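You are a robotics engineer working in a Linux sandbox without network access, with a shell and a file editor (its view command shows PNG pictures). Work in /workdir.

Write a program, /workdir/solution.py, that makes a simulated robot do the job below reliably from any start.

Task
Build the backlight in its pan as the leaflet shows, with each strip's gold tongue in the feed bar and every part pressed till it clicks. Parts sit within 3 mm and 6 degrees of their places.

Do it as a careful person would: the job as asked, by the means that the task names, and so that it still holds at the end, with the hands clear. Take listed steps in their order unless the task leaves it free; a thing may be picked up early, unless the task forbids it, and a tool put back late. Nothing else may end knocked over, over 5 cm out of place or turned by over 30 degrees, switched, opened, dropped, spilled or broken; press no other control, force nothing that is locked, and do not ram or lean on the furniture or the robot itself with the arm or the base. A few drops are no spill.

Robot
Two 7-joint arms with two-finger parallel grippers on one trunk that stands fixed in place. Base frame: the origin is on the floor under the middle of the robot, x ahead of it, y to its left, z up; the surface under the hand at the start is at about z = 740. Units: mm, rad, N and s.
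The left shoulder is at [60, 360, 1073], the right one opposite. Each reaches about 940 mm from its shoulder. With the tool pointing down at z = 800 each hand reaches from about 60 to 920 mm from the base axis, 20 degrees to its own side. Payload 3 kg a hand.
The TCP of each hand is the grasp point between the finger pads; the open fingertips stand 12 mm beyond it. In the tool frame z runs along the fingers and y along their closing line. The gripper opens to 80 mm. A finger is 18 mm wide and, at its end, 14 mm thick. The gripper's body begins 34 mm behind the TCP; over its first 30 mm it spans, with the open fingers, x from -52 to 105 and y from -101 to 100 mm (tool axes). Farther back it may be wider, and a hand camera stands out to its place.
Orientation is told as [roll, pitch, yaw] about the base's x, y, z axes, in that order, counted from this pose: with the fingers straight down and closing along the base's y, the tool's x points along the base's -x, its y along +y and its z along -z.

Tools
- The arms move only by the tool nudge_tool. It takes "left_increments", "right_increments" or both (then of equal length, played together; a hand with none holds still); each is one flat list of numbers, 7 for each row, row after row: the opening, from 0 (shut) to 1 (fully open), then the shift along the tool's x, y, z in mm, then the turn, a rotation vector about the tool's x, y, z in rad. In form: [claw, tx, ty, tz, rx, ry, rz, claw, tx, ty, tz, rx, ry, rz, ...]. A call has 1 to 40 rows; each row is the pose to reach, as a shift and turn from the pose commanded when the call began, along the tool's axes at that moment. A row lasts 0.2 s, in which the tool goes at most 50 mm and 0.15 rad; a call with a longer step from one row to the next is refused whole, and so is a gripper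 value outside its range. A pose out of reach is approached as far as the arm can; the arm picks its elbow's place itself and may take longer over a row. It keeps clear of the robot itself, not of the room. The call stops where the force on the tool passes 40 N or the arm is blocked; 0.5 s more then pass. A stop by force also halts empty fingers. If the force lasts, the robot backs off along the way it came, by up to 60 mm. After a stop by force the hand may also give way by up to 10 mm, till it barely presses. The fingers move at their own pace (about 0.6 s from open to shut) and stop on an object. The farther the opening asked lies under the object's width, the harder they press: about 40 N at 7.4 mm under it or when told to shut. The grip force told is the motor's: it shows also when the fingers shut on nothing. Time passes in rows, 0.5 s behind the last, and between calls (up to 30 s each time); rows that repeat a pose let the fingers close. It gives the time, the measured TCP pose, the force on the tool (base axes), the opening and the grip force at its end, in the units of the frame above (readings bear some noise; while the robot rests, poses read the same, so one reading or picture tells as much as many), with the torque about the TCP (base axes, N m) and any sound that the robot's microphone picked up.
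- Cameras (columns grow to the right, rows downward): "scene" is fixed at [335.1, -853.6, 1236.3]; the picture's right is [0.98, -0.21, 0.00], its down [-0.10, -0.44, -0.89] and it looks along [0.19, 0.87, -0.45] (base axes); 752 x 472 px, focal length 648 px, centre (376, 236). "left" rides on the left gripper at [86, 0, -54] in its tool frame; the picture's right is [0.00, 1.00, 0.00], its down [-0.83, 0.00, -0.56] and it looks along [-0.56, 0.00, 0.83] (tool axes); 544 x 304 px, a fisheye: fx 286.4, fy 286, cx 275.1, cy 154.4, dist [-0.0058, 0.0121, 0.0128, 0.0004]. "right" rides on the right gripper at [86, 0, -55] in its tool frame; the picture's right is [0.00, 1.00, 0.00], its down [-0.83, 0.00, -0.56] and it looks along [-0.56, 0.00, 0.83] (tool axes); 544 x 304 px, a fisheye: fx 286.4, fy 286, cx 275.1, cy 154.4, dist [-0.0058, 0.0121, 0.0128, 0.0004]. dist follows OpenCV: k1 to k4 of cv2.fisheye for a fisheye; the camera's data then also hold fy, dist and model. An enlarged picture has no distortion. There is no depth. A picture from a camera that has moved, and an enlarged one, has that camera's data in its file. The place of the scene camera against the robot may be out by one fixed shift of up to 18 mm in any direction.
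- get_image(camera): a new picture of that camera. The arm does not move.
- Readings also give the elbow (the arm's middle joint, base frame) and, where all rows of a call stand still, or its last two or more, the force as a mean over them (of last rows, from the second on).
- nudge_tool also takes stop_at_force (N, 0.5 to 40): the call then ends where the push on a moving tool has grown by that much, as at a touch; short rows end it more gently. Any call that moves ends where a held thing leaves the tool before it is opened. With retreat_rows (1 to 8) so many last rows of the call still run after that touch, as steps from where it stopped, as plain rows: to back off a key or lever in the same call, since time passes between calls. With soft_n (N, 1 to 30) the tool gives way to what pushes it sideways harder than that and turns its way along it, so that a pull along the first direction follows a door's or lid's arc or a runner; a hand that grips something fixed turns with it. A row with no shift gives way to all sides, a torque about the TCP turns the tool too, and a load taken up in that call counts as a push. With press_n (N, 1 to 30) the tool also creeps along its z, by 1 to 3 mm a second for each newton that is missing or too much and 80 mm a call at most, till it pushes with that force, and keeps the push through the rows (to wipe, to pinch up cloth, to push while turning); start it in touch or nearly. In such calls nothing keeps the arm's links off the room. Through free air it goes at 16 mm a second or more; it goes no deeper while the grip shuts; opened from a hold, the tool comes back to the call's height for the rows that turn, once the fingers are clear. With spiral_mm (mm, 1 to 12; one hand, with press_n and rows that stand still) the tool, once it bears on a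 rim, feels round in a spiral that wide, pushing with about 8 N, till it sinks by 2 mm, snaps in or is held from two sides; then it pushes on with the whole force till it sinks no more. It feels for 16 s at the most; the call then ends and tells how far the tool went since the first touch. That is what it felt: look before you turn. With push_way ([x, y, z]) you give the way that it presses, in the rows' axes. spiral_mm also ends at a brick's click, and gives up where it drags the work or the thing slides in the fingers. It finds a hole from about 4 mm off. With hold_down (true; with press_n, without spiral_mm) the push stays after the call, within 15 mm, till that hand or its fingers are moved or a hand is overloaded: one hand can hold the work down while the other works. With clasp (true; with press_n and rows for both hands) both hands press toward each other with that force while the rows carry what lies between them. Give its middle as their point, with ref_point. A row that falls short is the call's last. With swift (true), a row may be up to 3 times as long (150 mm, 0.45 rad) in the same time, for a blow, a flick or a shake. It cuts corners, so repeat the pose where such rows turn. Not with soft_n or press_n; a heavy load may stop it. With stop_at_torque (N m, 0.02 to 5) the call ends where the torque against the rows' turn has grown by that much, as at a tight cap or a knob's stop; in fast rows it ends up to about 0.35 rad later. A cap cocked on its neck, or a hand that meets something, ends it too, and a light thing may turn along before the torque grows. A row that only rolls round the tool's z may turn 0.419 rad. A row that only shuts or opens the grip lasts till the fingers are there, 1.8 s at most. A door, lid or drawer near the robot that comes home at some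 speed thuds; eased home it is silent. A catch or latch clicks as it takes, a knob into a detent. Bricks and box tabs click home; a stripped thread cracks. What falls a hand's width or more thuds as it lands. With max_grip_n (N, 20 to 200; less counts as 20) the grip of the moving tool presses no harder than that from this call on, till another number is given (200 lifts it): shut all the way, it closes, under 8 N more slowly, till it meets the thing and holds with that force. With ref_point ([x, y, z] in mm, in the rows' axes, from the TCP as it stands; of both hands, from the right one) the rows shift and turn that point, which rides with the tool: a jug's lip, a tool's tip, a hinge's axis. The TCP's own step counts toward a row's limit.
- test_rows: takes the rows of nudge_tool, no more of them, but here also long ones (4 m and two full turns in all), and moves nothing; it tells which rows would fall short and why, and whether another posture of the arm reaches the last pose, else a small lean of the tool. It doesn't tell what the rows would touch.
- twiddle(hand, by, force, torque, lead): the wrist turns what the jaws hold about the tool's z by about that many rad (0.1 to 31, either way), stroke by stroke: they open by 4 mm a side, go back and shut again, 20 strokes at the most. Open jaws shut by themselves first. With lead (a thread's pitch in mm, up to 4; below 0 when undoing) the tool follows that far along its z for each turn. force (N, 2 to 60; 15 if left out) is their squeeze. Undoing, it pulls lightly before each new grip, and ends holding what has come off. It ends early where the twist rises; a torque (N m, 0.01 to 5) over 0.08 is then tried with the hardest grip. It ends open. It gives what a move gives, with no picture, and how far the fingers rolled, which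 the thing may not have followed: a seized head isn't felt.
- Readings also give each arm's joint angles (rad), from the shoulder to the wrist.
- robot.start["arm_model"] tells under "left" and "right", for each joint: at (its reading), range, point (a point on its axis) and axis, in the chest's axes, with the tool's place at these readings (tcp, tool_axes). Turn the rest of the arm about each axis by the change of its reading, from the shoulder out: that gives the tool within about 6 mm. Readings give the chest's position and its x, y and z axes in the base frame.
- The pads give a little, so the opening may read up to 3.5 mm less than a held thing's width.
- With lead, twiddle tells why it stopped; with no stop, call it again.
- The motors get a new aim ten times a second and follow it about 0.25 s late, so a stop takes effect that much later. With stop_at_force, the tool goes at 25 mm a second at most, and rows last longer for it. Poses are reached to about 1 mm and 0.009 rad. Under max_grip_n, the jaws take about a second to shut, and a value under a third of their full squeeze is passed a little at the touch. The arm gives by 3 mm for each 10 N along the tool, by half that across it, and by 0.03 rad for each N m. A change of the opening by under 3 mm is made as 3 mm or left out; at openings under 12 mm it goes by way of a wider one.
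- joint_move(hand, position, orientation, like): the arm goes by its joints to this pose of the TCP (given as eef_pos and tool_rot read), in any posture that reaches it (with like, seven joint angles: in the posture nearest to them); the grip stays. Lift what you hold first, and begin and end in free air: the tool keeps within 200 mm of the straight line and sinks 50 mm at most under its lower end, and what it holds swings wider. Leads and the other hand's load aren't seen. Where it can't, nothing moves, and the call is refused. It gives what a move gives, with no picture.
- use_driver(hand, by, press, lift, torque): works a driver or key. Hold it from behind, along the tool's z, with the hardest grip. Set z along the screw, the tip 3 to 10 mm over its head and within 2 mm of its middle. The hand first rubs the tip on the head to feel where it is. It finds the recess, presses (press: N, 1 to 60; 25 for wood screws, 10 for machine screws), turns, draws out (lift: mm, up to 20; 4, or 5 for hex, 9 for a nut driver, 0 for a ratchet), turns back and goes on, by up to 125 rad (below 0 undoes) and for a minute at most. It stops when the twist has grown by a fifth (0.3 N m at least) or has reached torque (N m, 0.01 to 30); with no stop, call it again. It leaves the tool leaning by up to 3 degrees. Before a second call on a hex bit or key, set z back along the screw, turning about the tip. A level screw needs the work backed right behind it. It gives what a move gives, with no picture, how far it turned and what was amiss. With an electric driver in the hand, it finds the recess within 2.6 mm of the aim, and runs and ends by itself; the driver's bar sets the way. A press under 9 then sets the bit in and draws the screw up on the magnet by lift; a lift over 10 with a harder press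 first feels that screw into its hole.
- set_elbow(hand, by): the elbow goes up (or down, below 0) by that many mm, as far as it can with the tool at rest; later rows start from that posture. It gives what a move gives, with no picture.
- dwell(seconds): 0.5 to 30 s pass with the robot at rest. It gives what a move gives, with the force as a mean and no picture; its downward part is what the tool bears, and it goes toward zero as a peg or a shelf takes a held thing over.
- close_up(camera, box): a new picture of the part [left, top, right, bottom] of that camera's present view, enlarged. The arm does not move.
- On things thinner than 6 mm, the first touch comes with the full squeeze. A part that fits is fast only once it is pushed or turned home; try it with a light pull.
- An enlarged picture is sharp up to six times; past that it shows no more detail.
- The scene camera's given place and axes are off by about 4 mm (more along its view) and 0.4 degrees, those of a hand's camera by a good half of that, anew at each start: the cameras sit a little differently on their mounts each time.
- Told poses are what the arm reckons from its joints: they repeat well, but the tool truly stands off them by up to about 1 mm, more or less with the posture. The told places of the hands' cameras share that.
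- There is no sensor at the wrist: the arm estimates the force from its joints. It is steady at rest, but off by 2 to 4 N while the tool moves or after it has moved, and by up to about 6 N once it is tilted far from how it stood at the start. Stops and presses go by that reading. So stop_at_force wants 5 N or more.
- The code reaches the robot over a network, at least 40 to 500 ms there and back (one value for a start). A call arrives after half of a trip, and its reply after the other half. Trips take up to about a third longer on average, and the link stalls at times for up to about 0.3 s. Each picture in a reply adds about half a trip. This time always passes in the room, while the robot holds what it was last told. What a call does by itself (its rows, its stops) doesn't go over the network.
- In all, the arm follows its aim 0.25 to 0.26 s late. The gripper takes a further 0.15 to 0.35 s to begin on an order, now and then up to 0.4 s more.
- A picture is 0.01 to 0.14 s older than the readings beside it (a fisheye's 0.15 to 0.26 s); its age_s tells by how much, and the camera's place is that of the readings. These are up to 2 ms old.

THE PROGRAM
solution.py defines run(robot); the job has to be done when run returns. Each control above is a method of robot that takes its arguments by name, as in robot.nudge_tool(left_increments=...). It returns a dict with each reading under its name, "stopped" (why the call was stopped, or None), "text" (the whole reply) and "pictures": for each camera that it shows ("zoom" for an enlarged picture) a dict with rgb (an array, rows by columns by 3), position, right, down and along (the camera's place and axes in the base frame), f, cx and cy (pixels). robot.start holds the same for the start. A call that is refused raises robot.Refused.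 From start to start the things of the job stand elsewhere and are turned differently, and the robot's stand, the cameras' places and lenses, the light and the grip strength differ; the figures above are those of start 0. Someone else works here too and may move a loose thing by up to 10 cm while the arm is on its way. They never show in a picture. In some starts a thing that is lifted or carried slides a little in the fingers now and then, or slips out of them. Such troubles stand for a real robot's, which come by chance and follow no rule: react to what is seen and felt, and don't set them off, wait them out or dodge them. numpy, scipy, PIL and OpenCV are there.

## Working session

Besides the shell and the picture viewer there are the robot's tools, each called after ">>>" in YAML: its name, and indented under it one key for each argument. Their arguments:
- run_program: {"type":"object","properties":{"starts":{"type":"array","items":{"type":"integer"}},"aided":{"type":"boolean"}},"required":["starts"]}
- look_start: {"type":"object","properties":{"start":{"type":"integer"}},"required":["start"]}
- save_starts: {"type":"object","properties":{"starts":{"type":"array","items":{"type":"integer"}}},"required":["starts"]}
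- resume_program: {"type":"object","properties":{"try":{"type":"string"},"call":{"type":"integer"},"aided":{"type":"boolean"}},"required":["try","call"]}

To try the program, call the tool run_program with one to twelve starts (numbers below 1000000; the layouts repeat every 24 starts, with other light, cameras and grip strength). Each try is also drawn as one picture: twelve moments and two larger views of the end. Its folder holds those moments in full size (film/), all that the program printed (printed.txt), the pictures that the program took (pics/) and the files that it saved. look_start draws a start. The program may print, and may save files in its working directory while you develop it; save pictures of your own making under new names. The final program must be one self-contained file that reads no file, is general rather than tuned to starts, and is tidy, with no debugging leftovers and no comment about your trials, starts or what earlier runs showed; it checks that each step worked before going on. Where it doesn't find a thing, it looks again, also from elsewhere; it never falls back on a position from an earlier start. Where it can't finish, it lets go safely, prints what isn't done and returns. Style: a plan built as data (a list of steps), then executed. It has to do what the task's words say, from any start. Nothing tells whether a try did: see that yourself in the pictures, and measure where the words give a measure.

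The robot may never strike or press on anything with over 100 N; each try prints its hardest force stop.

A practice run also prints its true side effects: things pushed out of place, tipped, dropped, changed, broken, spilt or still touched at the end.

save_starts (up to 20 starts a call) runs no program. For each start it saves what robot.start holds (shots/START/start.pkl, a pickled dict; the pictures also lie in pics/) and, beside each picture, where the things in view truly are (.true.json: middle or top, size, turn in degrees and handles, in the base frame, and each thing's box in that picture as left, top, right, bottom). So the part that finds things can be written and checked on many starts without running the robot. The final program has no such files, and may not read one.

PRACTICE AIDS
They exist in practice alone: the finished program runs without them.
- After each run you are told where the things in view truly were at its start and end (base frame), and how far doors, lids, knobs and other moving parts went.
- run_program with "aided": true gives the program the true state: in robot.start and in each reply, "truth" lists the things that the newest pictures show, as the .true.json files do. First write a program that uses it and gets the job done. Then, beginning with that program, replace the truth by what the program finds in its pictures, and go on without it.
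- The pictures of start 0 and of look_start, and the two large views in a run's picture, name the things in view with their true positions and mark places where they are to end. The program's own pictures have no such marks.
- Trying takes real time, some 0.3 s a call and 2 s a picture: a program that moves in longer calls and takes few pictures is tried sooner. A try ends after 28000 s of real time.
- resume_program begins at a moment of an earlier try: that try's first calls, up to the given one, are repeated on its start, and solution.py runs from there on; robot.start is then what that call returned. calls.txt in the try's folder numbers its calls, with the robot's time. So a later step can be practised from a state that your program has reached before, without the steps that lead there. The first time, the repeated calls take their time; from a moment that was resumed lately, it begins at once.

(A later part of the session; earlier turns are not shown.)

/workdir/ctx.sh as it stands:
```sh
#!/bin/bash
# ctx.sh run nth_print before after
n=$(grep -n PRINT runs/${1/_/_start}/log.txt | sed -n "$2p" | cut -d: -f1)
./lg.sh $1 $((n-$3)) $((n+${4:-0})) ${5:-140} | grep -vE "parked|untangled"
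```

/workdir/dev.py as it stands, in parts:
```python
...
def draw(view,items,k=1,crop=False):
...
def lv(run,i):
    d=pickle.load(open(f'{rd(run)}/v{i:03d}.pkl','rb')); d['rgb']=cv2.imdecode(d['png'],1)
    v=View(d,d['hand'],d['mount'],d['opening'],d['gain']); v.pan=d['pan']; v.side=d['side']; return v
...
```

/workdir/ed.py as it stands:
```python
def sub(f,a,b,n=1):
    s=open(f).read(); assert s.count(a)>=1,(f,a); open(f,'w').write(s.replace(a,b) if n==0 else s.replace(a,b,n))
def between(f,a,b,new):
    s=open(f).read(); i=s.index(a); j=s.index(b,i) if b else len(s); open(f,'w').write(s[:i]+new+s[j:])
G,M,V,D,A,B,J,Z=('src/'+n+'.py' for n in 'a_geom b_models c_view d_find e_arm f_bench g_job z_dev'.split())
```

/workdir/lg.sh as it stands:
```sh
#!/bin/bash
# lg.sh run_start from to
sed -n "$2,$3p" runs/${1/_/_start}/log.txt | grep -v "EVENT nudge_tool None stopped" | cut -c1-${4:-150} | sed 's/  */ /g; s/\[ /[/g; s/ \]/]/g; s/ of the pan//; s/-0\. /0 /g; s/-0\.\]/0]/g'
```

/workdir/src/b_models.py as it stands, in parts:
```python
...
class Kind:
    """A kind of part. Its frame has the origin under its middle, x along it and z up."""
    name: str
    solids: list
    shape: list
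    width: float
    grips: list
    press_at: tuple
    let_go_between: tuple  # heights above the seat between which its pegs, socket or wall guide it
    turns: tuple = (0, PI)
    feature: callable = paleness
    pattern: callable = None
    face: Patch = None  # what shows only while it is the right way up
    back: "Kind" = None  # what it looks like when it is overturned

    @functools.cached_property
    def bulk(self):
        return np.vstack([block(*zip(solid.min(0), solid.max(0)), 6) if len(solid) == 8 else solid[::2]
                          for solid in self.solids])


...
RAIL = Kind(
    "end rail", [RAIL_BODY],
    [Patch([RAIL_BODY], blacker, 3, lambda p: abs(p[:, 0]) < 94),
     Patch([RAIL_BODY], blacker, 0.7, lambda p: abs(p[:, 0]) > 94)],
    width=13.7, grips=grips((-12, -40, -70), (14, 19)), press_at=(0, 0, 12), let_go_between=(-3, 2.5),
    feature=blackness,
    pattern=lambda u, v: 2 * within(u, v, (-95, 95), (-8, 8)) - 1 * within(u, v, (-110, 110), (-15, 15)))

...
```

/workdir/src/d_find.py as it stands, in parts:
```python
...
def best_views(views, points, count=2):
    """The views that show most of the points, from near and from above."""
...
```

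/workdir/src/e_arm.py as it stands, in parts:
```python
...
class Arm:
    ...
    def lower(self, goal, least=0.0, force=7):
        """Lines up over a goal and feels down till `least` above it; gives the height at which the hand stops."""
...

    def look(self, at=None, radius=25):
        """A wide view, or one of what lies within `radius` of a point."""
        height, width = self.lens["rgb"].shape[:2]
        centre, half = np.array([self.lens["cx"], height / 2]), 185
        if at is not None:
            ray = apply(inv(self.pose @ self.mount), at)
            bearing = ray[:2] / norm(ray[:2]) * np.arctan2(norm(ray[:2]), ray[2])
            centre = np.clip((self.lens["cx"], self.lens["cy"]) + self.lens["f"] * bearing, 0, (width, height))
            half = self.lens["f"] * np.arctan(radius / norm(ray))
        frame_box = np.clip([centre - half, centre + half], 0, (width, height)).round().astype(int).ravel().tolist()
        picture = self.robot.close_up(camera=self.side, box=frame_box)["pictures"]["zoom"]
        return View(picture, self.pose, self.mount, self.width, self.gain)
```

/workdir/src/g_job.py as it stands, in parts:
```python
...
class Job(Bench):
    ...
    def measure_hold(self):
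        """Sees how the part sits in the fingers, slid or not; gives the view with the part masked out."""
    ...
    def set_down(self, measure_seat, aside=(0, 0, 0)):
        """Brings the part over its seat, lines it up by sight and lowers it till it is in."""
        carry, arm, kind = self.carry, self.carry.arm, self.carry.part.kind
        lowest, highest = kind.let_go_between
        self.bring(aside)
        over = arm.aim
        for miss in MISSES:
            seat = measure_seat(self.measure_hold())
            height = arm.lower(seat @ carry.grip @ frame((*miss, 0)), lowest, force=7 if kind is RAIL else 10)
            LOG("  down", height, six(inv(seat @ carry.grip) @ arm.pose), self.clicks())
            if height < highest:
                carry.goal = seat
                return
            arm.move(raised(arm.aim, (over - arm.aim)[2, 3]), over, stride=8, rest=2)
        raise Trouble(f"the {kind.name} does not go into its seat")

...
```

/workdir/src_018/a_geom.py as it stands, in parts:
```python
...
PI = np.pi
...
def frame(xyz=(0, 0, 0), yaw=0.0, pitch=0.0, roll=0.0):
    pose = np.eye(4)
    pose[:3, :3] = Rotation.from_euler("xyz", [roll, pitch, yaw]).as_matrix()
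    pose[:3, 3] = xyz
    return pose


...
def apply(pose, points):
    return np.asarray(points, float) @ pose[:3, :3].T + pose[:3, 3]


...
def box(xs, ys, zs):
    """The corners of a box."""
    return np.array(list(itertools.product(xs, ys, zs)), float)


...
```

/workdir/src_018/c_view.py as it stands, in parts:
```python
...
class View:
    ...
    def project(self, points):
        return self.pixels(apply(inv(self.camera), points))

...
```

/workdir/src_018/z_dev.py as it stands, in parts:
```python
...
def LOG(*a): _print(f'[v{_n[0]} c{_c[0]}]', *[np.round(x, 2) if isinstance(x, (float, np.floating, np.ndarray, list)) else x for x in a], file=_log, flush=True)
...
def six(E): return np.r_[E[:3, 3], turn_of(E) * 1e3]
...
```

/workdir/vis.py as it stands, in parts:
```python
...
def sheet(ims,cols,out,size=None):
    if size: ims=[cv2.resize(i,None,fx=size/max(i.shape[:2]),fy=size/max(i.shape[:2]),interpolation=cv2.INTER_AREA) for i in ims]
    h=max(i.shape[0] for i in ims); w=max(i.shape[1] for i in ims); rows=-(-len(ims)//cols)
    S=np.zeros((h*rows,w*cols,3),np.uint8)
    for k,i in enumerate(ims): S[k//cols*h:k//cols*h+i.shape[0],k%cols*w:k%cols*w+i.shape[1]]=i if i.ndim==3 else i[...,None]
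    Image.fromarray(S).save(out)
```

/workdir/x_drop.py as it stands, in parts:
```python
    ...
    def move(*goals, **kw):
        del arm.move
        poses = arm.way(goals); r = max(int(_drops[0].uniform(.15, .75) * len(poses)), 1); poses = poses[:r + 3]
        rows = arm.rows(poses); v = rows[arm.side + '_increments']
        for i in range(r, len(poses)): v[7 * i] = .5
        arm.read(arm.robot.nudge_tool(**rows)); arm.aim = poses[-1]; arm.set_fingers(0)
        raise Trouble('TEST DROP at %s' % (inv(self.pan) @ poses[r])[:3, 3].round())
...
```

>>> run_program:
  starts: [121,124,126,127,132,135,136,137,139,140,141,142]

```text
start 121: the program ran to its end; ended at 932 s after 442 calls; force stops 0; side effects: none; picture: runs/020_start121/film.png
truly, at the start (base frame, mm): green feed bar middle [419.0, -10.0, 769.0], turned 0.0 degrees; short light strip middle [589.0, 54.0, 768.0], turned 0.0 degrees; short light strip middle [589.0, 100.0, 768.0], turned -180.0 degrees; short light strip middle [589.0, 146.0, 768.0], turned 0.0 degrees; short light strip middle [589.0, -334.0, 768.0], turned -180.0 degrees; white support pin middle [440.0, -133.0, 763.0], turned 5.0 degrees; white support pin middle [447.0, -371.0, 763.0], turned -178.0 degrees; white support pin middle [454.0, -232.0, 763.0], turned -103.0 degrees; white support pin middle [385.0, -51.0, 763.0], turned 92.0 degrees; white support pin middle [453.0, -191.0, 763.0], turned -60.0 degrees; black end rail middle [587.0, -382.0, 758.0], turned -90.0 degrees; black end rail middle [587.0, -428.0, 758.0], turned -90.0 degrees; blue screen spray middle [422.0, -490.0, 795.0], turned -90.0 degrees; green polish jar middle [422.0, 212.0, 769.0], turned -90.0 degrees;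 screen care caddy middle [602.0, 285.0, 755.0], turned -90.0 degrees; yellow swab tube middle [418.0, -548.0, 780.0], turned -90.0 degrees
truly, at the end (base frame, mm): green feed bar middle [585.0, -13.0, 765.0], turned -90.0 degrees; short light strip middle [513.0, -141.0, 768.0], turned -90.0 degrees; short light strip middle [657.0, -141.0, 768.0], turned -90.0 degrees; short light strip middle [561.0, -141.0, 768.0], turned -90.0 degrees; short light strip middle [609.0, -141.0, 768.0], turned -90.0 degrees; white support pin middle [633.0, -64.0, 768.0], turned 6.0 degrees; white support pin middle [537.0, -64.0, 768.0], turned -134.0 degrees; white support pin middle [633.0, -224.0, 768.0], turned -101.0 degrees; white support pin middle [537.0, -224.0, 768.0], turned 92.0 degrees; white support pin middle [585.0, -144.0, 768.0], turned -61.0 degrees; black end rail middle [585.0, 12.0, 776.0], turned -90.0 degrees; black end rail middle [585.0, -291.0, 776.0], turned -90.0 degrees; blue screen spray middle [422.0, -490.0, 795.0], turned -90.0 degrees; yellow swab tube middle [418.0, -548.0, 780.0], turned -90.0 degrees; grey replacement remote middle [487.0, 505.0, 749.0], turned 2.0 degrees; red screen brush middle [418.0, 272.0, 785.0], turned -90.0 degrees
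light strip at (-72, -2) of the pan: TEST DROP at [-45.  69.  55.]
support pin at (-48, -85) of the pan: no support pin is to be seen
Every part has clicked home.
seated 12 real 1368 cpu 63

start 124: the program ran to its end; ended at 795 s after 400 calls; force stops 0; side effects: none; picture: runs/020_start124/film.png
truly, at the start (base frame, mm): green feed bar middle [469.0, 140.0, 769.0], turned 0.0 degrees; short light strip middle [639.0, 204.0, 768.0], turned 0.0 degrees; short light strip middle [639.0, 250.0, 768.0], turned 180.0 degrees; short light strip middle [639.0, 296.0, 768.0], turned 0.0 degrees; short light strip middle [639.0, -184.0, 768.0], turned 180.0 degrees; white support pin middle [512.0, 163.0, 763.0], turned 22.0 degrees; white support pin middle [511.0, -58.0, 763.0], turned 63.0 degrees; white support pin middle [519.0, -258.0, 763.0], turned -65.0 degrees; white support pin middle [515.0, -96.0, 763.0], turned 37.0 degrees; white support pin middle [472.0, -133.0, 763.0], turned 84.0 degrees; black end rail middle [637.0, -232.0, 758.0], turned -90.0 degrees; black end rail middle [637.0, -278.0, 758.0], turned -90.0 degrees; green polish jar middle [472.0, 362.0, 769.0], turned -90.0 degrees; red screen brush middle [468.0, 422.0, 785.0], turned -90.0 degrees; backlight pan middle [635.0, 10.0, 765.0], turned -90.0 degrees; screen care caddy middle [652.0, 435.0, 755.0], turned -90.0 degrees
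truly, at the end (base frame, mm): green feed bar middle [635.0, 137.0, 765.0], turned 90.0 degrees; short light strip middle [611.0, 9.0, 768.0], turned -90.0 degrees; short light strip middle [659.0, 9.0, 768.0], turned -90.0 degrees; short light strip middle [707.0, 9.0, 768.0], turned -90.0 degrees; short light strip middle [563.0, 9.0, 768.0], turned -90.0 degrees; white support pin middle [683.0, 86.0, 768.0], turned 22.0 degrees; white support pin middle [635.0, 6.0, 768.0], turned 63.0 degrees; white support pin middle [587.0, 86.0, 768.0], turned -81.0 degrees; white support pin middle [683.0, -74.0, 768.0], turned 37.0 degrees; white support pin middle [587.0, -74.0, 768.0], turned -23.0 degrees; black end rail middle [635.0, 162.0, 776.0], turned -90.0 degrees; black end rail middle [635.0, -141.0, 776.0], turned 90.0 degrees; red screen brush middle [468.0, 422.0, 785.0], turned -90.0 degrees; yellow swab tube middle [468.0, -398.0, 780.0], turned -90.0 degrees; blue screen spray middle [472.0, -340.0, 795.0], turned -90.0 degrees; green polish jar middle [472.0, 362.0, 769.0], turned -90.0 degrees
light strip at (-24, -2) of the pan: TEST DROP at [-24. 146.  55.]
Every part has clicked home.
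seated 12 real 1278 cpu 64

start 126: the program ran to its end; ended at 841 s after 419 calls; force stops 0; side effects: none; picture: runs/020_start126/film.png
truly, at the start (base frame, mm): green feed bar middle [419.0, 90.0, 769.0], turned 0.0 degrees; short light strip middle [589.0, 154.0, 768.0], turned 0.0 degrees; short light strip middle [589.0, 200.0, 768.0], turned -180.0 degrees; short light strip middle [589.0, 246.0, 768.0], turned 0.0 degrees; short light strip middle [589.0, -234.0, 768.0], turned -180.0 degrees; white support pin middle [466.0, -97.0, 763.0], turned 85.0 degrees; white support pin middle [387.0, 132.0, 763.0], turned -124.0 degrees; white support pin middle [386.0, -286.0, 763.0], turned 124.0 degrees; white support pin middle [406.0, -243.0, 763.0], turned 156.0 degrees; white support pin middle [391.0, 2.0, 763.0], turned -180.0 degrees; black end rail middle [587.0, -282.0, 758.0], turned -90.0 degrees; black end rail middle [500.0, -323.0, 758.0], turned -89.0 degrees; screen care caddy middle [602.0, 385.0, 755.0], turned -90.0 degrees; red screen brush middle [418.0, 372.0, 785.0], turned -90.0 degrees; green polish jar middle [422.0, 312.0, 769.0], turned -90.0 degrees; caddy leaflet middle [847.0, 490.0, 873.0], turned -90.0 degrees
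truly, at the end (base frame, mm): green feed bar middle [585.0, 87.0, 765.0], turned -89.0 degrees; short light strip middle [513.0, -41.0, 768.0], turned -90.0 degrees; short light strip middle [561.0, -41.0, 768.0], turned -90.0 degrees; short light strip middle [657.0, -41.0, 768.0], turned -90.0 degrees; short light strip middle [609.0, -41.0, 768.0], turned -90.0 degrees; white support pin middle [633.0, -124.0, 768.0], turned 68.0 degrees; white support pin middle [537.0, 36.0, 768.0], turned -123.0 degrees; white support pin middle [585.0, -44.0, 768.0], turned 139.0 degrees; white support pin middle [537.0, -124.0, 768.0], turned -143.0 degrees; white support pin middle [633.0, 36.0, 768.0], turned -171.0 degrees; black end rail middle [585.0, 112.0, 776.0], turned -90.0 degrees; black end rail middle [586.0, -191.0, 776.0], turned -90.0 degrees; yellow swab tube middle [418.0, -448.0, 780.0], turned -90.0 degrees; blue screen spray middle [422.0, -390.0, 795.0], turned -90.0 degrees; red screen brush middle [418.0, 372.0, 785.0], turned -90.0 degrees; green polish jar middle [422.0, 312.0, 769.0], turned -90.0 degrees
light strip at (72, -2) of the pan: TEST DROP at [ 38. 142.  55.]
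Every part has clicked home.
seated 12 real 1304 cpu 64

start 127: the program ran to its end; ended at 886 s after 472 calls; force stops 0; side effects: none; picture: runs/020_start127/film.png
truly, at the start (base frame, mm): green feed bar middle [469.0, 140.0, 769.0], turned 0.0 degrees; short light strip middle [639.0, 204.0, 768.0], turned 0.0 degrees; short light strip middle [639.0, 250.0, 768.0], turned -180.0 degrees; short light strip middle [639.0, 296.0, 768.0], turned 0.0 degrees; short light strip middle [639.0, -184.0, 768.0], turned -180.0 degrees; white support pin middle [449.0, -66.0, 763.0], turned 67.0 degrees; white support pin middle [475.0, 26.0, 763.0], turned 157.0 degrees; white support pin middle [497.0, -73.0, 763.0], turned 103.0 degrees; white support pin middle [514.0, 50.0, 763.0], turned -106.0 degrees; white support pin middle [505.0, -103.0, 763.0], turned -24.0 degrees; black end rail middle [637.0, -232.0, 758.0], turned -90.0 degrees; black end rail middle [637.0, -278.0, 758.0], turned -90.0 degrees; red screen brush middle [468.0, 422.0, 785.0], turned -90.0 degrees; green polish jar middle [472.0, 362.0, 769.0], turned -90.0 degrees; blue screen spray middle [472.0, -340.0, 795.0], turned -90.0 degrees; screen care caddy middle [652.0, 435.0, 755.0], turned -90.0 degrees
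truly, at the end (base frame, mm): green feed bar middle [635.0, 137.0, 765.0], turned 90.0 degrees; short light strip middle [611.0, 9.0, 768.0], turned -90.0 degrees; short light strip middle [563.0, 9.0, 768.0], turned -90.0 degrees; short light strip middle [707.0, 9.0, 768.0], turned -90.0 degrees; short light strip middle [659.0, 9.0, 768.0], turned -90.0 degrees; white support pin middle [587.0, 86.0, 768.0], turned 81.0 degrees; white support pin middle [683.0, 86.0, 768.0], turned 157.0 degrees; white support pin middle [635.0, 6.0, 768.0], turned 102.0 degrees; white support pin middle [587.0, -74.0, 768.0], turned -152.0 degrees; white support pin middle [683.0, -74.0, 768.0], turned 6.0 degrees; black end rail middle [635.0, 162.0, 776.0], turned -90.0 degrees; black end rail middle [635.0, -141.0, 776.0], turned -90.0 degrees; red screen brush middle [468.0, 422.0, 785.0], turned -90.0 degrees; yellow swab tube middle [468.0, -398.0, 780.0], turned -90.0 degrees; blue screen spray middle [472.0, -340.0, 795.0], turned -90.0 degrees; green polish jar middle [472.0, 362.0, 769.0], turned -90.0 degrees
feed bar at (0, 126) of the pan: TEST DROP at [-142.  129.   55.]
Every part has clicked home.
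seated 12 real 1342 cpu 64

start 132: the program ran to its end; ended at 1126 s after 556 calls; force stops 0; side effects: none; picture: runs/020_start132/film.png
truly, at the start (base frame, mm): green feed bar middle [369.0, 140.0, 769.0], turned 0.0 degrees; short light strip middle [539.0, 204.0, 768.0], turned 0.0 degrees; short light strip middle [539.0, 250.0, 768.0], turned 180.0 degrees; short light strip middle [539.0, 296.0, 768.0], turned 0.0 degrees; short light strip middle [539.0, -184.0, 768.0], turned 180.0 degrees; white support pin middle [406.0, -104.0, 763.0], turned 84.0 degrees; white support pin middle [382.0, -168.0, 763.0], turned -114.0 degrees; white support pin middle [342.0, -10.0, 763.0], turned 113.0 degrees; white support pin middle [406.0, 30.0, 763.0], turned 9.0 degrees; white support pin middle [377.0, 2.0, 763.0], turned 17.0 degrees; black end rail middle [537.0, -232.0, 758.0], turned -90.0 degrees; black end rail middle [537.0, -278.0, 758.0], turned -90.0 degrees; backlight leaflet middle [782.0, 10.0, 885.0], turned -90.0 degrees; green job board middle [607.0, 10.0, 752.0], turned -90.0 degrees; backlight pan middle [535.0, 10.0, 765.0], turned -90.0 degrees; orange dust blower middle [682.0, -355.0, 792.0], turned -90.0 degrees
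truly, at the end (base frame, mm): green feed bar middle [535.0, 137.0, 765.0], turned 90.0 degrees; short light strip middle [511.0, 9.0, 768.0], turned -90.0 degrees; short light strip middle [559.0, 8.0, 768.0], turned -90.0 degrees; short light strip middle [607.0, 8.0, 768.0], turned -90.0 degrees; short light strip middle [463.0, 9.0, 768.0], turned -90.0 degrees; white support pin middle [583.0, -75.0, 768.0], turned 83.0 degrees; white support pin middle [487.0, -74.0, 768.0], turned -100.0 degrees; white support pin middle [535.0, 6.0, 768.0], turned 114.0 degrees; white support pin middle [583.0, 85.0, 768.0], turned 8.0 degrees; white support pin middle [487.0, 86.0, 768.0], turned -14.0 degrees; black end rail middle [535.0, 162.0, 776.0], turned -90.0 degrees; black end rail middle [535.0, -141.0, 776.0], turned -90.0 degrees; red screen brush middle [368.0, 422.0, 785.0], turned -90.0 degrees; yellow swab tube middle [368.0, -398.0, 780.0], turned -90.0 degrees; blue screen spray middle [372.0, -340.0, 795.0], turned -90.0 degrees; green polish jar middle [372.0, 362.0, 769.0], turned -90.0 degrees
light strip at (-24, -2) of the pan: TEST DROP at [ 22. 163.  55.]
end rail at (0, 152) of the pan: the end rail does not go into its seat
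end rail at (0, -152) of the pan: the end rail does not lie in its seat
Every part has clicked home.
seated 12 real 1667 cpu 68

start 135: the program ran to its end; ended at 1467 s after 729 calls; force stops 0; side effects: none; picture: runs/020_start135/film.png
truly, at the start (base frame, mm): green feed bar middle [419.0, 40.0, 769.0], turned 0.0 degrees; short light strip middle [589.0, 104.0, 768.0], turned 0.0 degrees; short light strip middle [589.0, 150.0, 768.0], turned -180.0 degrees; short light strip middle [589.0, 196.0, 768.0], turned 0.0 degrees; short light strip middle [589.0, -284.0, 768.0], turned -180.0 degrees; white support pin middle [384.0, -214.0, 763.0], turned -179.0 degrees; white support pin middle [411.0, -205.0, 763.0], turned -87.0 degrees; white support pin middle [456.0, -384.0, 763.0], turned 126.0 degrees; white support pin middle [434.0, -83.0, 763.0], turned 38.0 degrees; white support pin middle [461.0, -234.0, 763.0], turned 136.0 degrees; black end rail middle [587.0, -332.0, 758.0], turned -90.0 degrees; black end rail middle [587.0, -378.0, 758.0], turned -90.0 degrees; blue screen spray middle [422.0, -440.0, 795.0], turned -90.0 degrees; orange dust blower middle [732.0, -455.0, 792.0], turned -90.0 degrees; purple screen cloth middle [563.0, -500.0, 759.0], its own corners [[495.0, -409.0, 759.0], [568.0, -491.0, 741.0], [616.0, -545.0, 741.0], [592.0, -397.0, 740.0]], 24% lying open; green polish jar middle [422.0, 262.0, 769.0], turned -90.0 degrees
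truly, at the end (base frame, mm): green feed bar middle [585.0, 36.0, 765.0], turned -90.0 degrees; short light strip middle [561.0, -92.0, 768.0], turned -90.0 degrees; short light strip middle [609.0, -91.0, 768.0], turned -90.0 degrees; short light strip middle [513.0, -92.0, 768.0], turned -90.0 degrees; short light strip middle [657.0, -91.0, 768.0], turned -90.0 degrees; white support pin middle [585.0, -95.0, 768.0], turned -178.0 degrees; white support pin middle [537.0, -15.0, 768.0], turned -28.0 degrees; white support pin middle [537.0, -175.0, 768.0], turned 35.0 degrees; white support pin middle [633.0, -14.0, 768.0], turned 39.0 degrees; white support pin middle [633.0, -174.0, 768.0], turned 135.0 degrees; black end rail middle [585.0, 62.0, 776.0], turned -90.0 degrees; black end rail middle [586.0, -241.0, 776.0], turned -90.0 degrees; blue screen spray middle [422.0, -440.0, 795.0], turned -90.0 degrees; yellow swab tube middle [418.0, -498.0, 780.0], turned -90.0 degrees; red screen brush middle [418.0, 322.0, 785.0], turned -90.0 degrees; grey replacement remote middle [487.0, 555.0, 749.0], turned 2.0 degrees
light strip at (24, -2) of the pan: TEST DROP at [14. 81. 55.]
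light strip at (24, -2) of the pan: the light strip is no longer where it was seen
light strip at (-24, -2) of the pan: the light strip is no longer where it was seen
light strip at (-24, -2) of the pan: the light strip is no longer where it was seen
light strip at (-24, -2) of the pan: the light strip is no longer where it was seen
light strip at (-24, -2) of the pan: the light strip is no longer where it was seen
light strip at (-24, -2) of the pan: the light strip is no longer where it was seen
light strip at (-72, -2) of the pan: the fingers met something on their way down to the light strip
end rail at (0, 152) of the pan: the end rail does not go into its seat
Every part has clicked home.
seated 12 real 2285 cpu 253

start 136: the program ran to its end; ended at 761 s after 419 calls; force stops 0; side effects: none; picture: runs/020_start136/film.png
truly, at the start (base frame, mm): green feed bar middle [419.0, 90.0, 769.0], turned 0.0 degrees; short light strip middle [589.0, 154.0, 768.0], turned 0.0 degrees; short light strip middle [589.0, 200.0, 768.0], turned 180.0 degrees; short light strip middle [589.0, 246.0, 768.0], turned 0.0 degrees; short light strip middle [589.0, -234.0, 768.0], turned 180.0 degrees; white support pin middle [387.0, -314.0, 763.0], turned -148.0 degrees; white support pin middle [462.0, -292.0, 763.0], turned 171.0 degrees; white support pin middle [453.0, -336.0, 763.0], turned 168.0 degrees; white support pin middle [442.0, -49.0, 763.0], turned 6.0 degrees; white support pin middle [412.0, -33.0, 763.0], turned 161.0 degrees; black end rail middle [587.0, -282.0, 758.0], turned -90.0 degrees; black end rail middle [587.0, -328.0, 758.0], turned -90.0 degrees; green polish jar middle [422.0, 312.0, 769.0], turned -90.0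 degrees; red screen brush middle [418.0, 372.0, 785.0], turned -90.0 degrees; orange dust blower middle [732.0, -405.0, 792.0], turned -90.0 degrees; purple screen cloth middle [563.0, -450.0, 759.0], its own corners [[495.0, -359.0, 759.0], [568.0, -442.0, 741.0], [616.0, -496.0, 741.0], [591.0, -347.0, 740.0]], 24% lying open
truly, at the end (base frame, mm): green feed bar middle [585.0, 87.0, 765.0], turned -90.0 degrees; short light strip middle [513.0, -41.0, 768.0], turned -90.0 degrees; short light strip middle [609.0, -41.0, 768.0], turned -90.0 degrees; short light strip middle [657.0, -41.0, 768.0], turned -90.0 degrees; short light strip middle [561.0, -41.0, 768.0], turned -90.0 degrees; white support pin middle [537.0, 36.0, 768.0], turned -86.0 degrees; white support pin middle [585.0, -44.0, 768.0], turned 155.0 degrees; white support pin middle [537.0, -124.0, 768.0], turned 78.0 degrees; white support pin middle [633.0, 36.0, 768.0], turned 7.0 degrees; white support pin middle [633.0, -124.0, 768.0], turned 159.0 degrees; black end rail middle [585.0, 112.0, 776.0], turned -90.0 degrees; black end rail middle [585.0, -191.0, 776.0], turned -90.0 degrees; yellow swab tube middle [418.0, -448.0, 780.0], turned -90.0 degrees; blue screen spray middle [422.0, -390.0, 795.0], turned -90.0 degrees; red screen brush middle [418.0, 372.0, 785.0], turned -90.0 degrees; green polish jar middle [422.0, 312.0, 769.0], turned -90.0 degrees
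feed bar at (0, 126) of the pan: TEST DROP at [-48. 127.  55.]
Every part has clicked home.
seated 12 real 1215 cpu 59

start 137: the program ran to its end; ended at 1126 s after 622 calls; force stops 0; side effects: none; picture: runs/020_start137/film.png
truly, at the start (base frame, mm): green feed bar middle [419.0, 40.0, 769.0], turned 0.0 degrees; short light strip middle [589.0, 104.0, 768.0], turned 0.0 degrees; short light strip middle [589.0, 150.0, 768.0], turned -180.0 degrees; short light strip middle [589.0, 196.0, 768.0], turned 0.0 degrees; short light strip middle [589.0, -284.0, 768.0], turned -180.0 degrees; white support pin middle [388.0, 59.0, 763.0], turned -114.0 degrees; white support pin middle [419.0, -80.0, 763.0], turned -137.0 degrees; white support pin middle [461.0, -54.0, 763.0], turned -88.0 degrees; white support pin middle [384.0, -87.0, 763.0], turned 110.0 degrees; white support pin middle [427.0, -347.0, 763.0], turned 138.0 degrees; black end rail middle [587.0, -332.0, 758.0], turned -90.0 degrees; black end rail middle [587.0, -378.0, 758.0], turned -90.0 degrees; backlight pan middle [585.0, -90.0, 765.0], turned -90.0 degrees; blue screen spray middle [422.0, -440.0, 795.0], turned -90.0 degrees; orange dust blower middle [732.0, -455.0, 792.0], turned -90.0 degrees; green job board middle [657.0, -90.0, 752.0], turned -90.0 degrees
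truly, at the end (base frame, mm): green feed bar middle [585.0, 37.0, 765.0], turned -90.0 degrees; short light strip middle [513.0, -91.0, 768.0], turned -90.0 degrees; short light strip middle [561.0, -91.0, 768.0], turned -90.0 degrees; short light strip middle [609.0, -91.0, 768.0], turned -90.0 degrees; short light strip middle [657.0, -91.0, 768.0], turned -90.0 degrees; white support pin middle [537.0, -14.0, 768.0], turned -114.0 degrees; white support pin middle [633.0, -174.0, 768.0], turned -136.0 degrees; white support pin middle [633.0, -14.0, 768.0], turned -84.0 degrees; white support pin middle [585.0, -94.0, 768.0], turned 110.0 degrees; white support pin middle [537.0, -174.0, 768.0], turned 99.0 degrees; black end rail middle [585.0, 62.0, 776.0], turned -90.0 degrees; black end rail middle [585.0, -241.0, 776.0], turned -90.0 degrees; blue screen spray middle [422.0, -440.0, 795.0], turned -90.0 degrees; yellow swab tube middle [418.0, -498.0, 780.0], turned -90.0 degrees; red screen brush middle [418.0, 322.0, 785.0], turned -90.0 degrees; grey replacement remote middle [487.0, 555.0, 749.0], turned 2.0 degrees
light strip at (24, -2) of the pan: TEST DROP at [  0. 155.  55.]
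support pin at (-48, -85) of the pan: the support pin is no longer where it was seen
support pin at (-48, -85) of the pan: the support pin does not go into its seat
Every part has clicked home.
seated 12 real 1762 cpu 73

start 139: the program ran to its end; ended at 922 s after 478 calls; force stops 0; side effects: none; picture: runs/020_start139/film.png
truly, at the start (base frame, mm): green feed bar middle [519.0, 140.0, 769.0], turned 0.0 degrees; short light strip middle [689.0, 204.0, 768.0], turned 0.0 degrees; short light strip middle [689.0, 250.0, 768.0], turned -180.0 degrees; short light strip middle [689.0, 296.0, 768.0], turned 0.0 degrees; short light strip middle [689.0, -184.0, 768.0], turned -180.0 degrees; white support pin middle [507.0, 10.0, 763.0], turned -168.0 degrees; white support pin middle [563.0, 116.0, 763.0], turned 121.0 degrees; white support pin middle [560.0, 60.0, 763.0], turned -173.0 degrees; white support pin middle [536.0, -233.0, 763.0], turned -60.0 degrees; white support pin middle [559.0, -12.0, 763.0], turned -33.0 degrees; black end rail middle [687.0, -232.0, 758.0], turned -90.0 degrees; black end rail middle [687.0, -278.0, 758.0], turned -90.0 degrees; blue screen spray middle [522.0, -340.0, 795.0], turned -90.0 degrees; red screen brush middle [518.0, 422.0, 785.0], turned -90.0 degrees; green polish jar middle [522.0, 362.0, 769.0], turned -90.0 degrees; yellow swab tube middle [518.0, -398.0, 780.0], turned -90.0 degrees
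truly, at the end (base frame, mm): green feed bar middle [686.0, 137.0, 765.0], turned 90.0 degrees; short light strip middle [661.0, 9.0, 768.0], turned -90.0 degrees; short light strip middle [709.0, 9.0, 768.0], turned -90.0 degrees; short light strip middle [757.0, 8.0, 768.0], turned -90.0 degrees; short light strip middle [613.0, 9.0, 768.0], turned -90.0 degrees; white support pin middle [638.0, 86.0, 768.0], turned 175.0 degrees; white support pin middle [734.0, 85.0, 768.0], turned 121.0 degrees; white support pin middle [685.0, 6.0, 768.0], turned -172.0 degrees; white support pin middle [637.0, -74.0, 768.0], turned -12.0 degrees; white support pin middle [733.0, -75.0, 768.0], turned -31.0 degrees; black end rail middle [686.0, 162.0, 776.0], turned -90.0 degrees; black end rail middle [685.0, -141.0, 776.0], turned -90.0 degrees; red screen brush middle [518.0, 422.0, 785.0], turned -90.0 degrees; yellow swab tube middle [518.0, -398.0, 780.0], turned -90.0 degrees; blue screen spray middle [522.0, -340.0, 795.0], turned -90.0 degrees; green polish jar middle [522.0, 362.0, 769.0], turned -90.0 degrees
light strip at (-24, -2) of the pan: TEST DROP at [ -22. -171.   55.]
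end rail at (0, 152) of the pan: the end rail does not lie in its seat
Every part has clicked home.
seated 12 real 1433 cpu 73

start 140: the program ran to its end; ended at 769 s after 404 calls; force stops 0; side effects: none; picture: runs/020_start140/film.png
truly, at the start (base frame, mm): green feed bar middle [419.0, 90.0, 769.0], turned 0.0 degrees; short light strip middle [589.0, 154.0, 768.0], turned 0.0 degrees; short light strip middle [589.0, 200.0, 768.0], turned 180.0 degrees; short light strip middle [589.0, 246.0, 768.0], turned 0.0 degrees; short light strip middle [589.0, -234.0, 768.0], turned 180.0 degrees; white support pin middle [425.0, 214.0, 763.0], turned -115.0 degrees; white support pin middle [467.0, -282.0, 763.0], turned -90.0 degrees; white support pin middle [390.0, -233.0, 763.0], turned -101.0 degrees; white support pin middle [396.0, -283.0, 763.0], turned 175.0 degrees; white support pin middle [387.0, -337.0, 763.0], turned -165.0 degrees; black end rail middle [587.0, -282.0, 758.0], turned -90.0 degrees; black end rail middle [587.0, -328.0, 758.0], turned -90.0 degrees; backlight leaflet middle [832.0, -40.0, 885.0], turned -90.0 degrees; screen care caddy middle [602.0, 385.0, 755.0], turned -90.0 degrees; backlight pan middle [585.0, -40.0, 765.0], turned -90.0 degrees; green job board middle [657.0, -40.0, 752.0], turned -90.0 degrees
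truly, at the end (base frame, mm): green feed bar middle [585.0, 87.0, 765.0], turned -90.0 degrees; short light strip middle [609.0, -41.0, 768.0], turned -90.0 degrees; short light strip middle [513.0, -41.0, 768.0], turned -90.0 degrees; short light strip middle [561.0, -41.0, 768.0], turned -90.0 degrees; short light strip middle [657.0, -41.0, 768.0], turned -90.0 degrees; white support pin middle [633.0, 36.0, 768.0], turned -159.0 degrees; white support pin middle [633.0, -124.0, 768.0], turned -102.0 degrees; white support pin middle [585.0, -44.0, 768.0], turned -101.0 degrees; white support pin middle [537.0, 36.0, 768.0], turned 116.0 degrees; white support pin middle [537.0, -124.0, 768.0], turned -104.0 degrees; black end rail middle [585.0, 112.0, 776.0], turned -90.0 degrees; black end rail middle [585.0, -191.0, 776.0], turned -90.0 degrees; yellow swab tube middle [418.0, -448.0, 780.0], turned -90.0 degrees; blue screen spray middle [422.0, -390.0, 795.0], turned -90.0 degrees; red screen brush middle [418.0, 372.0, 785.0], turned -90.0 degrees; green polish jar middle [422.0, 312.0, 769.0], turned -90.0 degrees
feed bar at (0, 126) of the pan: TEST DROP at [-59. 127.  55.]
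Every part has clicked home.
seated 12 real 1258 cpu 62

start 141: the program ran to its end; ended at 928 s after 417 calls; force stops 0; side effects: none; picture: runs/020_start141/film.png
truly, at the start (base frame, mm): green feed bar middle [319.0, 140.0, 769.0], turned 0.0 degrees; short light strip middle [489.0, 204.0, 768.0], turned 0.0 degrees; short light strip middle [489.0, 250.0, 768.0], turned 180.0 degrees; short light strip middle [489.0, 296.0, 768.0], turned 0.0 degrees; short light strip middle [489.0, -184.0, 768.0], turned 180.0 degrees; white support pin middle [287.0, 116.0, 763.0], turned -25.0 degrees; white support pin middle [352.0, -259.0, 763.0], turned 22.0 degrees; white support pin middle [284.0, 76.0, 763.0], turned 84.0 degrees; white support pin middle [328.0, -93.0, 763.0], turned 107.0 degrees; white support pin middle [287.0, -47.0, 763.0], turned -174.0 degrees; black end rail middle [487.0, -232.0, 758.0], turned -90.0 degrees; black end rail middle [487.0, -278.0, 758.0], turned -90.0 degrees; orange dust blower middle [632.0, -355.0, 792.0], turned -90.0 degrees; purple screen cloth middle [463.0, -400.0, 759.0], its own corners [[395.0, -309.0, 759.0], [468.0, -392.0, 741.0], [516.0, -446.0, 741.0], [491.0, -297.0, 740.0]], 24% lying open; blue screen spray middle [322.0, -340.0, 795.0], turned -90.0 degrees; green polish jar middle [322.0, 362.0, 769.0], turned -90.0 degrees
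truly, at the end (base frame, mm): green feed bar middle [485.0, 136.0, 765.0], turned 90.0 degrees; short light strip middle [413.0, 8.0, 768.0], turned -90.0 degrees; short light strip middle [509.0, 8.0, 768.0], turned -90.0 degrees; short light strip middle [557.0, 8.0, 768.0], turned -90.0 degrees; short light strip middle [461.0, 8.0, 768.0], turned -90.0 degrees; white support pin middle [437.0, 85.0, 768.0], turned -26.0 degrees; white support pin middle [437.0, -75.0, 768.0], turned -8.0 degrees; white support pin middle [533.0, 85.0, 768.0], turned 84.0 degrees; white support pin middle [485.0, 5.0, 768.0], turned 15.0 degrees; white support pin middle [533.0, -75.0, 768.0], turned -173.0 degrees; black end rail middle [485.0, 162.0, 776.0], turned -90.0 degrees; black end rail middle [485.0, -141.0, 776.0], turned -90.0 degrees; red screen brush middle [318.0, 422.0, 785.0], turned -90.0 degrees; yellow swab tube middle [318.0, -398.0, 780.0], turned -90.0 degrees; blue screen spray middle [322.0, -340.0, 795.0], turned -90.0 degrees; green polish jar middle [322.0, 362.0, 769.0], turned -90.0 degrees
light strip at (72, -2) of the pan: TEST DROP at [ 18. 224.  55.]
end rail at (0, 152) of the pan: the end rail is no longer where it was seen
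Every part has clicked home.
seated 12 real 1347 cpu 69

start 142: the program ran to its end; ended at 1205 s after 544 calls; force stops 0; side effects: none; picture: runs/020_start142/film.png
truly, at the start (base frame, mm): green feed bar middle [469.0, 90.0, 769.0], turned 0.0 degrees; short light strip middle [639.0, 154.0, 768.0], turned 0.0 degrees; short light strip middle [639.0, 200.0, 768.0], turned -180.0 degrees; short light strip middle [639.0, 246.0, 768.0], turned 0.0 degrees; short light strip middle [639.0, -234.0, 768.0], turned -180.0 degrees; white support pin middle [499.0, -172.0, 763.0], turned 137.0 degrees; white support pin middle [456.0, -159.0, 763.0], turned 93.0 degrees; white support pin middle [452.0, -314.0, 763.0], turned 86.0 degrees; white support pin middle [445.0, -30.0, 763.0], turned 42.0 degrees; white support pin middle [507.0, -42.0, 763.0], turned -94.0 degrees; black end rail middle [637.0, -282.0, 758.0], turned -90.0 degrees; black end rail middle [637.0, -328.0, 758.0], turned -90.0 degrees; red screen brush middle [468.0, 372.0, 785.0], turned -90.0 degrees; screen care caddy middle [652.0, 385.0, 755.0], turned -90.0 degrees; green polish jar middle [472.0, 312.0, 769.0], turned -90.0 degrees; backlight pan middle [635.0, -40.0, 765.0], turned -90.0 degrees
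truly, at the end (base frame, mm): green feed bar middle [635.0, 86.0, 765.0], turned 90.0 degrees; short light strip middle [563.0, -42.0, 768.0], turned -90.0 degrees; short light strip middle [659.0, -42.0, 768.0], turned -90.0 degrees; short light strip middle [707.0, -42.0, 768.0], turned -90.0 degrees; short light strip middle [611.0, -42.0, 768.0], turned -90.0 degrees; white support pin middle [587.0, -125.0, 768.0], turned -172.0 degrees; white support pin middle [635.0, -45.0, 768.0], turned 122.0 degrees; white support pin middle [587.0, 35.0, 768.0], turned 10.0 degrees; white support pin middle [683.0, -125.0, 768.0], turned 42.0 degrees; white support pin middle [683.0, 35.0, 768.0], turned -97.0 degrees; black end rail middle [635.0, 111.0, 776.0], turned -90.0 degrees; black end rail middle [635.0, -192.0, 776.0], turned -90.0 degrees; yellow swab tube middle [468.0, -448.0, 780.0], turned -90.0 degrees; blue screen spray middle [472.0, -390.0, 795.0], turned -90.0 degrees; red screen brush middle [468.0, 372.0, 785.0], turned -90.0 degrees; green polish jar middle [472.0, 312.0, 769.0], turned -90.0 degrees
light strip at (24, -2) of the pan: TEST DROP at [ 27. 117.  55.]
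light strip at (-72, -2) of the pan: no light strip is to be seen
support pin at (-48, -85) of the pan: no support pin is to be seen
Every part has clicked home.
seated 12 real 1706 cpu 89
```

```bash
cd /workdir && cat > rails.sh <<'E'
for f in runs/$1*/log.txt; do awk -v f=${f:5:12} '/end rail at.*pan$/{r=1; printf "\n%s ",f} /pin at.*pan$/{r=0} r{gsub(/[\[\]]/," "); if($3=="option") o=$5" "$6; if($3=="pre") printf "%s pre %.1f(%.2f)", o,$4,$10; if($3=="gripped") printf " g %.1f",$5; if($3=="hold") printf " | %s h %.1f,%.1f", $1,$4,$6; if($3=="pan") printf " p %.1f",$4; if($3=="down") printf " d %.1f@%.1f",$4,$5; if($3=="press") printf " P%.1f",$5}' $f; done | cut -c1-230
E
bash rails.sh 020
```

```text
020_start121 right -12. pre 1.4(0.94) g 0.1 | v74 h -0.4,0.5 p 0.5 d 0.6@0.1 P-0.7
020_start121 right -40. pre 0.5(0.98) g 0.0 | v76 h -0.2,0.2 p 0.1 d 0.8@0.3 P-0.7
020_start124 right -12. pre 0.1(0.89) g 0.2 | v64 h 0.0,0.7 p -0.1 d 1.1@0.5 P-0.0
020_start124 right 70. pre 0.1(0.94) g -0.0 | v66 h -0.5,0.1 p -0.4 d -0.1@0.3 P-0.9
020_start126 right -12. pre 1.1(0.91) g 0.0 | v62 h 0.8,0.5 p -0.4 d 3.6@0.2 | v63 h -0.9,0.2 p -0.1 d 6.6@1.2 | v64 h 0.0,0.2 p 0.1 d 0.6@-0.0 P-0.4
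020_start126 right -12. pre 0.5(0.89) g -0.0 | v66 h 1.3,0.9 p -0.4 d 3.8@0.5 | v67 h 0.7,1.9 p 0.3 d 2.2@1.1 P-0.7
020_start127 right -12. pre -0.2(0.87) g -0.1 | v69 h 0.2,0.2 p -0.4 d 0.6@-0.1 P0.1
020_start127 right -40. pre -0.6(0.98) g 0.1 | v71 h -0.4,0.0 p -0.8 d 2.6@1.0 | v72 h -0.1,-0.2 p -0.1 d 0.4@0.3 P-0.8
020_start132 right -12. pre 0.6(0.96) g -0.1 | v62 h 0.0,2.8 p -1.3 d 2.9@0.3 | v63 h 0.1,0.5 p -0.2 d 5.4@1.3 | v64 h -0.0,0.2 p 0.1 d 11.6@-0.1 | v65 h 0.3,-0.2 p 0.5 d 5.2@2.3 | v66 h -0.0,0.1 p -0.2 d 11.4@-1.9 | v67 h 0.1,-0.
020_start132 right -40. pre 0.1(0.97) g 0.0 | v82 h 0.1,0.6 p -0.3 d -0.2@0.5 P-1.6
020_start132 right -40. pre 0.1(0.98) g -0.0 | v84 h 0.0,0.6 p 1.2 d 2.2@1.1 P3.7 p -0.6
020_start132 right -12. pre 0.6(0.87) g -0.1 | v96 h 0.2,0.5 p 0.1 d 0.8@0.5 P-0.8
020_start135 right -12. pre -0.2(0.95) g -0.1 | v140 h 0.9,1.2 p -2.2 d 6.0@-0.1 | v141 h -0.6,-0.2 p 0.1 d 3.2@1.4 | v142 h 0.4,0.3 p 0.0 d 6.1@-0.8 | v143 h -0.5,-0.1 p -0.1 d 3.5@2.1 | v144 h 0.6,0.1 p -0.1 d 7.2@-1.7 | v145 h 
020_start135 right -40. pre -0.2(0.96) g -0.0 | v160 h -0.2,0.8 p -0.3 d 0.6@0.3 P-1.0
020_start135 right -40. pre -0.1(0.98) g -0.1 | v162 h -0.4,1.3 p 0.1 d 6.9@-0.1 | v163 h -0.1,0.3 p -0.2 d 1.7@1.1 P-1.1
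020_start136 right -12. pre 0.4(0.85) g 0.0 | v62 h 0.0,-0.0 p -1.5 d 0.2@0.5 P-0.8
020_start136 right -40. pre 0.4(0.92) g -0.1 | v64 h -0.3,0.7 p 1.0 d 0.3@0.6 P-0.8
020_start137 right -12. pre -0.1(0.92) g 0.0 | v104 h 0.1,0.1 p -0.5 d 0.0@0.4 P-1.0
020_start137 right -40. pre 0.4(0.96) g 0.1 | v106 h -0.7,0.4 p 0.1 d 0.6@0.4 P-0.8
020_start139 right -70. pre 0.0(0.90) g 0.1 | v64 h -1.2,-0.2 p 1.7 d 0.8@1.3 P4.0 p -0.9
020_start139 left -12. pre 0.6(0.99) g -0.2 | v76 h 0.3,-0.0 p 0.3 d -0.1@0.7 P-0.9
020_start139 right -40. pre -0.3(0.91) g 0.1 | v78 h -0.3,0.8 p 0.3 d 0.7@-0.1 P-0.7
020_start140 right -12. pre 0.7(0.99) g -0.0 | v62 h 0.1,0.7 p 0.2 d 0.5@0.5 P-0.8
020_start140 right -40. pre 0.2(0.97) g 0.1 | v64 h -0.5,0.3 p -0.4 d 0.5@0.6 P-0.6
020_start141 right -12. pre -0.0(0.09) p 0.5
020_start141 right -12. pre 1.1(0.95) g -0.1 | v73 h 0.1,0.3 p 0.1 d 0.5@0.3 P-0.9
020_start141 right -40. pre 0.2(0.96) g -0.0 | v75 h -0.4,0.7 p -0.4 d 0.6@0.5 P-0.6
020_start142 right -12. pre -0.4(0.91) g 0.0 | v92 h 0.5,0.4 p 0.8 d 0.5@0.3 P-0.7
020_start142 right -40. pre -0.3(0.96) g -0.2 | v94 h -0.0,0.5 p -0.7 d 0.4@0.4 P-0.8
```

```bash
cd /workdir && python3 - <<'E'
from ed import *
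sub(M,'''    turns: tuple = (0, PI)
''','''    entry: tuple = ()  # poses, in its seat's frame, through which it is threaded in
    turns: tuple = (0, PI)
''')
sub(M,'''    feature=blackness,
''','''    entry=(frame((-1.5, 0, 8.5), pitch=0.05), frame((1, 0, 8.5), pitch=0.05), frame((1, 0, 4)), frame((0, 0, 4))),
    feature=blackness,
''')
sub(A,'''    def look(self''','''    def thread(self, poses):
        """Feels down to the first of the poses and, if it gets there, eases through the others."""
        if poses and self.lower(poses[0]) < 2:
            self.move(*(self.aim @ inv(self.pose) @ pose for pose in poses), stride=1.5, stop_at_force=25)

    def look(self''')
sub(J,'''            seat = measure_seat(self.measure_hold())
            height = arm.lower(seat @ carry.grip @ frame((*miss, 0)), lowest, force=7 if kind is RAIL else 10)
''','''            seat = measure_seat(self.measure_hold())
            grip = carry.grip @ frame((*miss, 0))
            arm.thread([seat @ pose @ grip for pose in kind.entry])
            LOG("  thread", six(inv(seat @ carry.grip) @ arm.pose), _last[0][arm.side + '_ft_force']) if kind.entry else 0
            height = arm.lower(seat @ grip, lowest, force=7 if kind is RAIL else 10)
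''')
E
./ctx.sh 020_135 1 0 42 | grep -vE "  (pan|at|gripped|down|press) " | cut -c1-135
```

```text
[v24 c110] PRINT light strip at (24, -2): TEST DROP at [14. 81. 55.]
[v34 c131] pan [0.11 -0.86 0. 0. 0. -3.65] 0.83
[v34 c131] survey trip(3,244,13) trip(2,197,16) rail(3,-242,0) rail(3,-288,0) pin(-123,-145,0) pin(-152,6,0) pin(-174,-115,0) pin(-129,
[v34 c131] light strip at (24, -2)
[v34 c131] option 57.81 right [2.36 -4.44] [-0.03 197.56 20.67 -0.38 -0.26] [-85.72 89.85 268.13 0 0.]
[v35 c134] pre [-1.07 -0.05 2.25 1.71 6.25 -7.86] 0.38
[v35 c134] PRINT light strip at (24, -2): the light strip is no longer where it was seen
[v45 c155] pan [0.05 0.02 0. 0. 0. 0.55] 0.83
[v45 c155] survey trip(3,244,12) trip(2,198,14) rail(3,-242,0) rail(3,-288,0) pin(-123,-145,0) pin(-151,6,0) pin(-174,-115,0) pin(-98,1
[v45 c155] light strip at (24, -2)
[v45 c155] option 4.13 left [40.5 5.2] [43.37 242.17 17.66 3.09 0] [24. 38.5 16.7 -1.57 0]
[v45 c156] left hand would fall short: row 4, 5, 6 (row 4: joint 7 at its end (1 is at the shoulder); short by 5.0 mm and 0.611 rad; an
[v45 c157] left hand would fall short: row 4, 5 (row 4: joint 7 at its end (1 is at the shoulder); short by 5.0 mm and 0.611 rad; anoth
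[v45 c158] option 5.72 right [27. 5.2] [29.89 242.85 17.67 -0.05 0.] [24. 25. 16.7 1.57 0]
[v46 c162] pre [0.5 -0.39 0.06 -0.16 0.04 -1.13] 1.0
[v46 c167] at [-0.46 0.19 0.1 -5.25 -0.58 4.14]
[v46 c168] gripped 14.8 [0.2 0.03 0.1 0 -2. -1.]
[v47 c171] hold [-0.01 0.11 -0.02 -0.75 -6.88 3.47] 0.98
[v47 c171] pan [-0.21 0.14 0.24 0. 0. -0.24] 0.62
[v47 c176] down 2.76 [-0.11 0.14 2.76 -0.52 3.69 2.87] 2
[v47 c182] press 24 0.79 [0.87 -0.23] 1 [-1.3 0.4 1.3]
[v47 c183] light strip at (-24, -2)
[v47 c185] option 56.92 left [2.36 -4.44] [0.36 198.35 18.79 -0.37 -0.25] [-85.52 89.71 268.13 0 0.]
[v48 c188] pre [-1.21 -2.86 0.38 1.84 2.57 -29.18] 0.3
[v48 c188] PRINT light strip at (-24, -2): the light strip is no longer where it was seen
[v58 c209] pan [0.14 -0.07 0. 0. 0. 0.54] 0.83
[v58 c209] survey trip(1,193,18) rail(2,-241,0) rail(3,-288,0) pin(-123,-145,0) pin(-152,6,0) pin(-174,-116,0) pin(-129,-294,0) pin(-99
[v58 c209] light strip at (-24, -2)
[v58 c209] option 57.11 right [2.36 -4.44] [-1.14 193.41 22.42 -0.35 -0.28] [-85.61 89.82 268.13 0 0.]
[v59 c212] pre [-0.33 0.51 -0.77 -0.38 -2.19 -12.87] 0.34
[v59 c212] PRINT light strip at (-24, -2): the light strip is no longer where it was seen
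[v69 c233] pan [-0.07 -0.03 0. 0. 0. -0.22] 0.82
[v69 c233] survey trip(1,194,16) rail(3,-242,0) rail(3,-287,0) pin(-123,-145,0) pin(-174,-115,0) pin(-151,6,0) pin(-94,175,-7) pin(-129
[v69 c233] light strip at (-24, -2)
[v69 c233] option 56.58 left [2.36 -4.44] [-0.68 194.43 20.67 -0.33 -0.23] [-85.56 89.83 268.13 0 0.]
[v70 c236] pre [0.3 0.02 0.73 0.39 1.68 -0.87] 0.37
```

```bash
cd /workdir && export OMP_NUM_THREADS=1 OPENBLAS_NUM_THREADS=1; cat > cr.py <<'E'
from dev import *
import sys
# cr.py cols size run:lastview:x,y,dx,dy ...
ims=[]
for a in sys.argv[3:]:
    r,e,b=a.split(':'); e=int(e); x,y,dx,dy=map(float,b.split(','))
    V=[lv(r,i) for i in range(e-9,e+1)]; pts=apply(V[0].pan,box((x-dx,x+dx),(y-dy,y+dy),(0,20)))
    v=best_views(V,pts)[0]; u=v.project(pts); p=np.maximum(u.min(0),0).astype(int); q=u.max(0).astype(int)
    ims.append(draw(v,[])[::-1,::-1][p[1]:q[1],p[0]:q[0]][::-1,::-1].copy())
sheet(ims,int(sys.argv[1]),'pics/a.png',int(sys.argv[2]))
E
grep -E "survey|PRINT|taken" runs/020_start135/log.txt | sed -n '12,22p' | sed 's/rail.*//; s/of the pan//' | cut -c1-120;  grep -E "survey|PRINT|taken" runs/020_start142/log.txt | sed 's/rail.*//; s/of the pan//'| cut -c1-120 | head -6; e=$(grep survey runs/020_start142/log.txt | sed -n 2p | sed 's/\[v\([0-9]*\).*/\1/'); python3 cr.py 2 620 020_135:34:0,80,130,170 020_142:$e:0,80,130,170
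```

```text
[v81 c260] PRINT light strip at (-24, -2) : the light strip is no longer where it was seen
[v91 c281] survey trip(1,194,15) trip(12,168,16) 
[v92 c284] PRINT light strip at (-24, -2) : the light strip is no longer where it was seen
[v102 c305] survey trip(1,195,13) trip(12,169,13) 
[v106 c354] PRINT light strip at (-72, -2) : the fingers met something on their way down to the light strip
[v116 c376] survey trip(11,177,9) 
[v148 c633] PRINT end 
[v158 c668] survey 
[v163 c729] PRINT Every part has clicked home.
[v19 c42] survey trip(4,-193,12) trip(5,240,12) trip(4,194,12) trip(5,286,12)  bar(-166,130,12) 
[v24 c115] PRINT light strip at (24, -2) : TEST DROP at [ 27. 117.  55.]
[v34 c137] survey trip(3,-193,12) trip(8,198,21) 
[v35 c159]   taken 15.2 15.2 [ 0.22 -0.43  0.28 -4.87  1.89 -4.  ] [ 2.16 -1.02 -1.61  2.39  2.07  0.42 -1.69] [ 2.06 -0
[v39 c229] PRINT light strip at (-72, -2) : no light strip is to be seen
[v49 c252] survey trip(5,198,12) 
```

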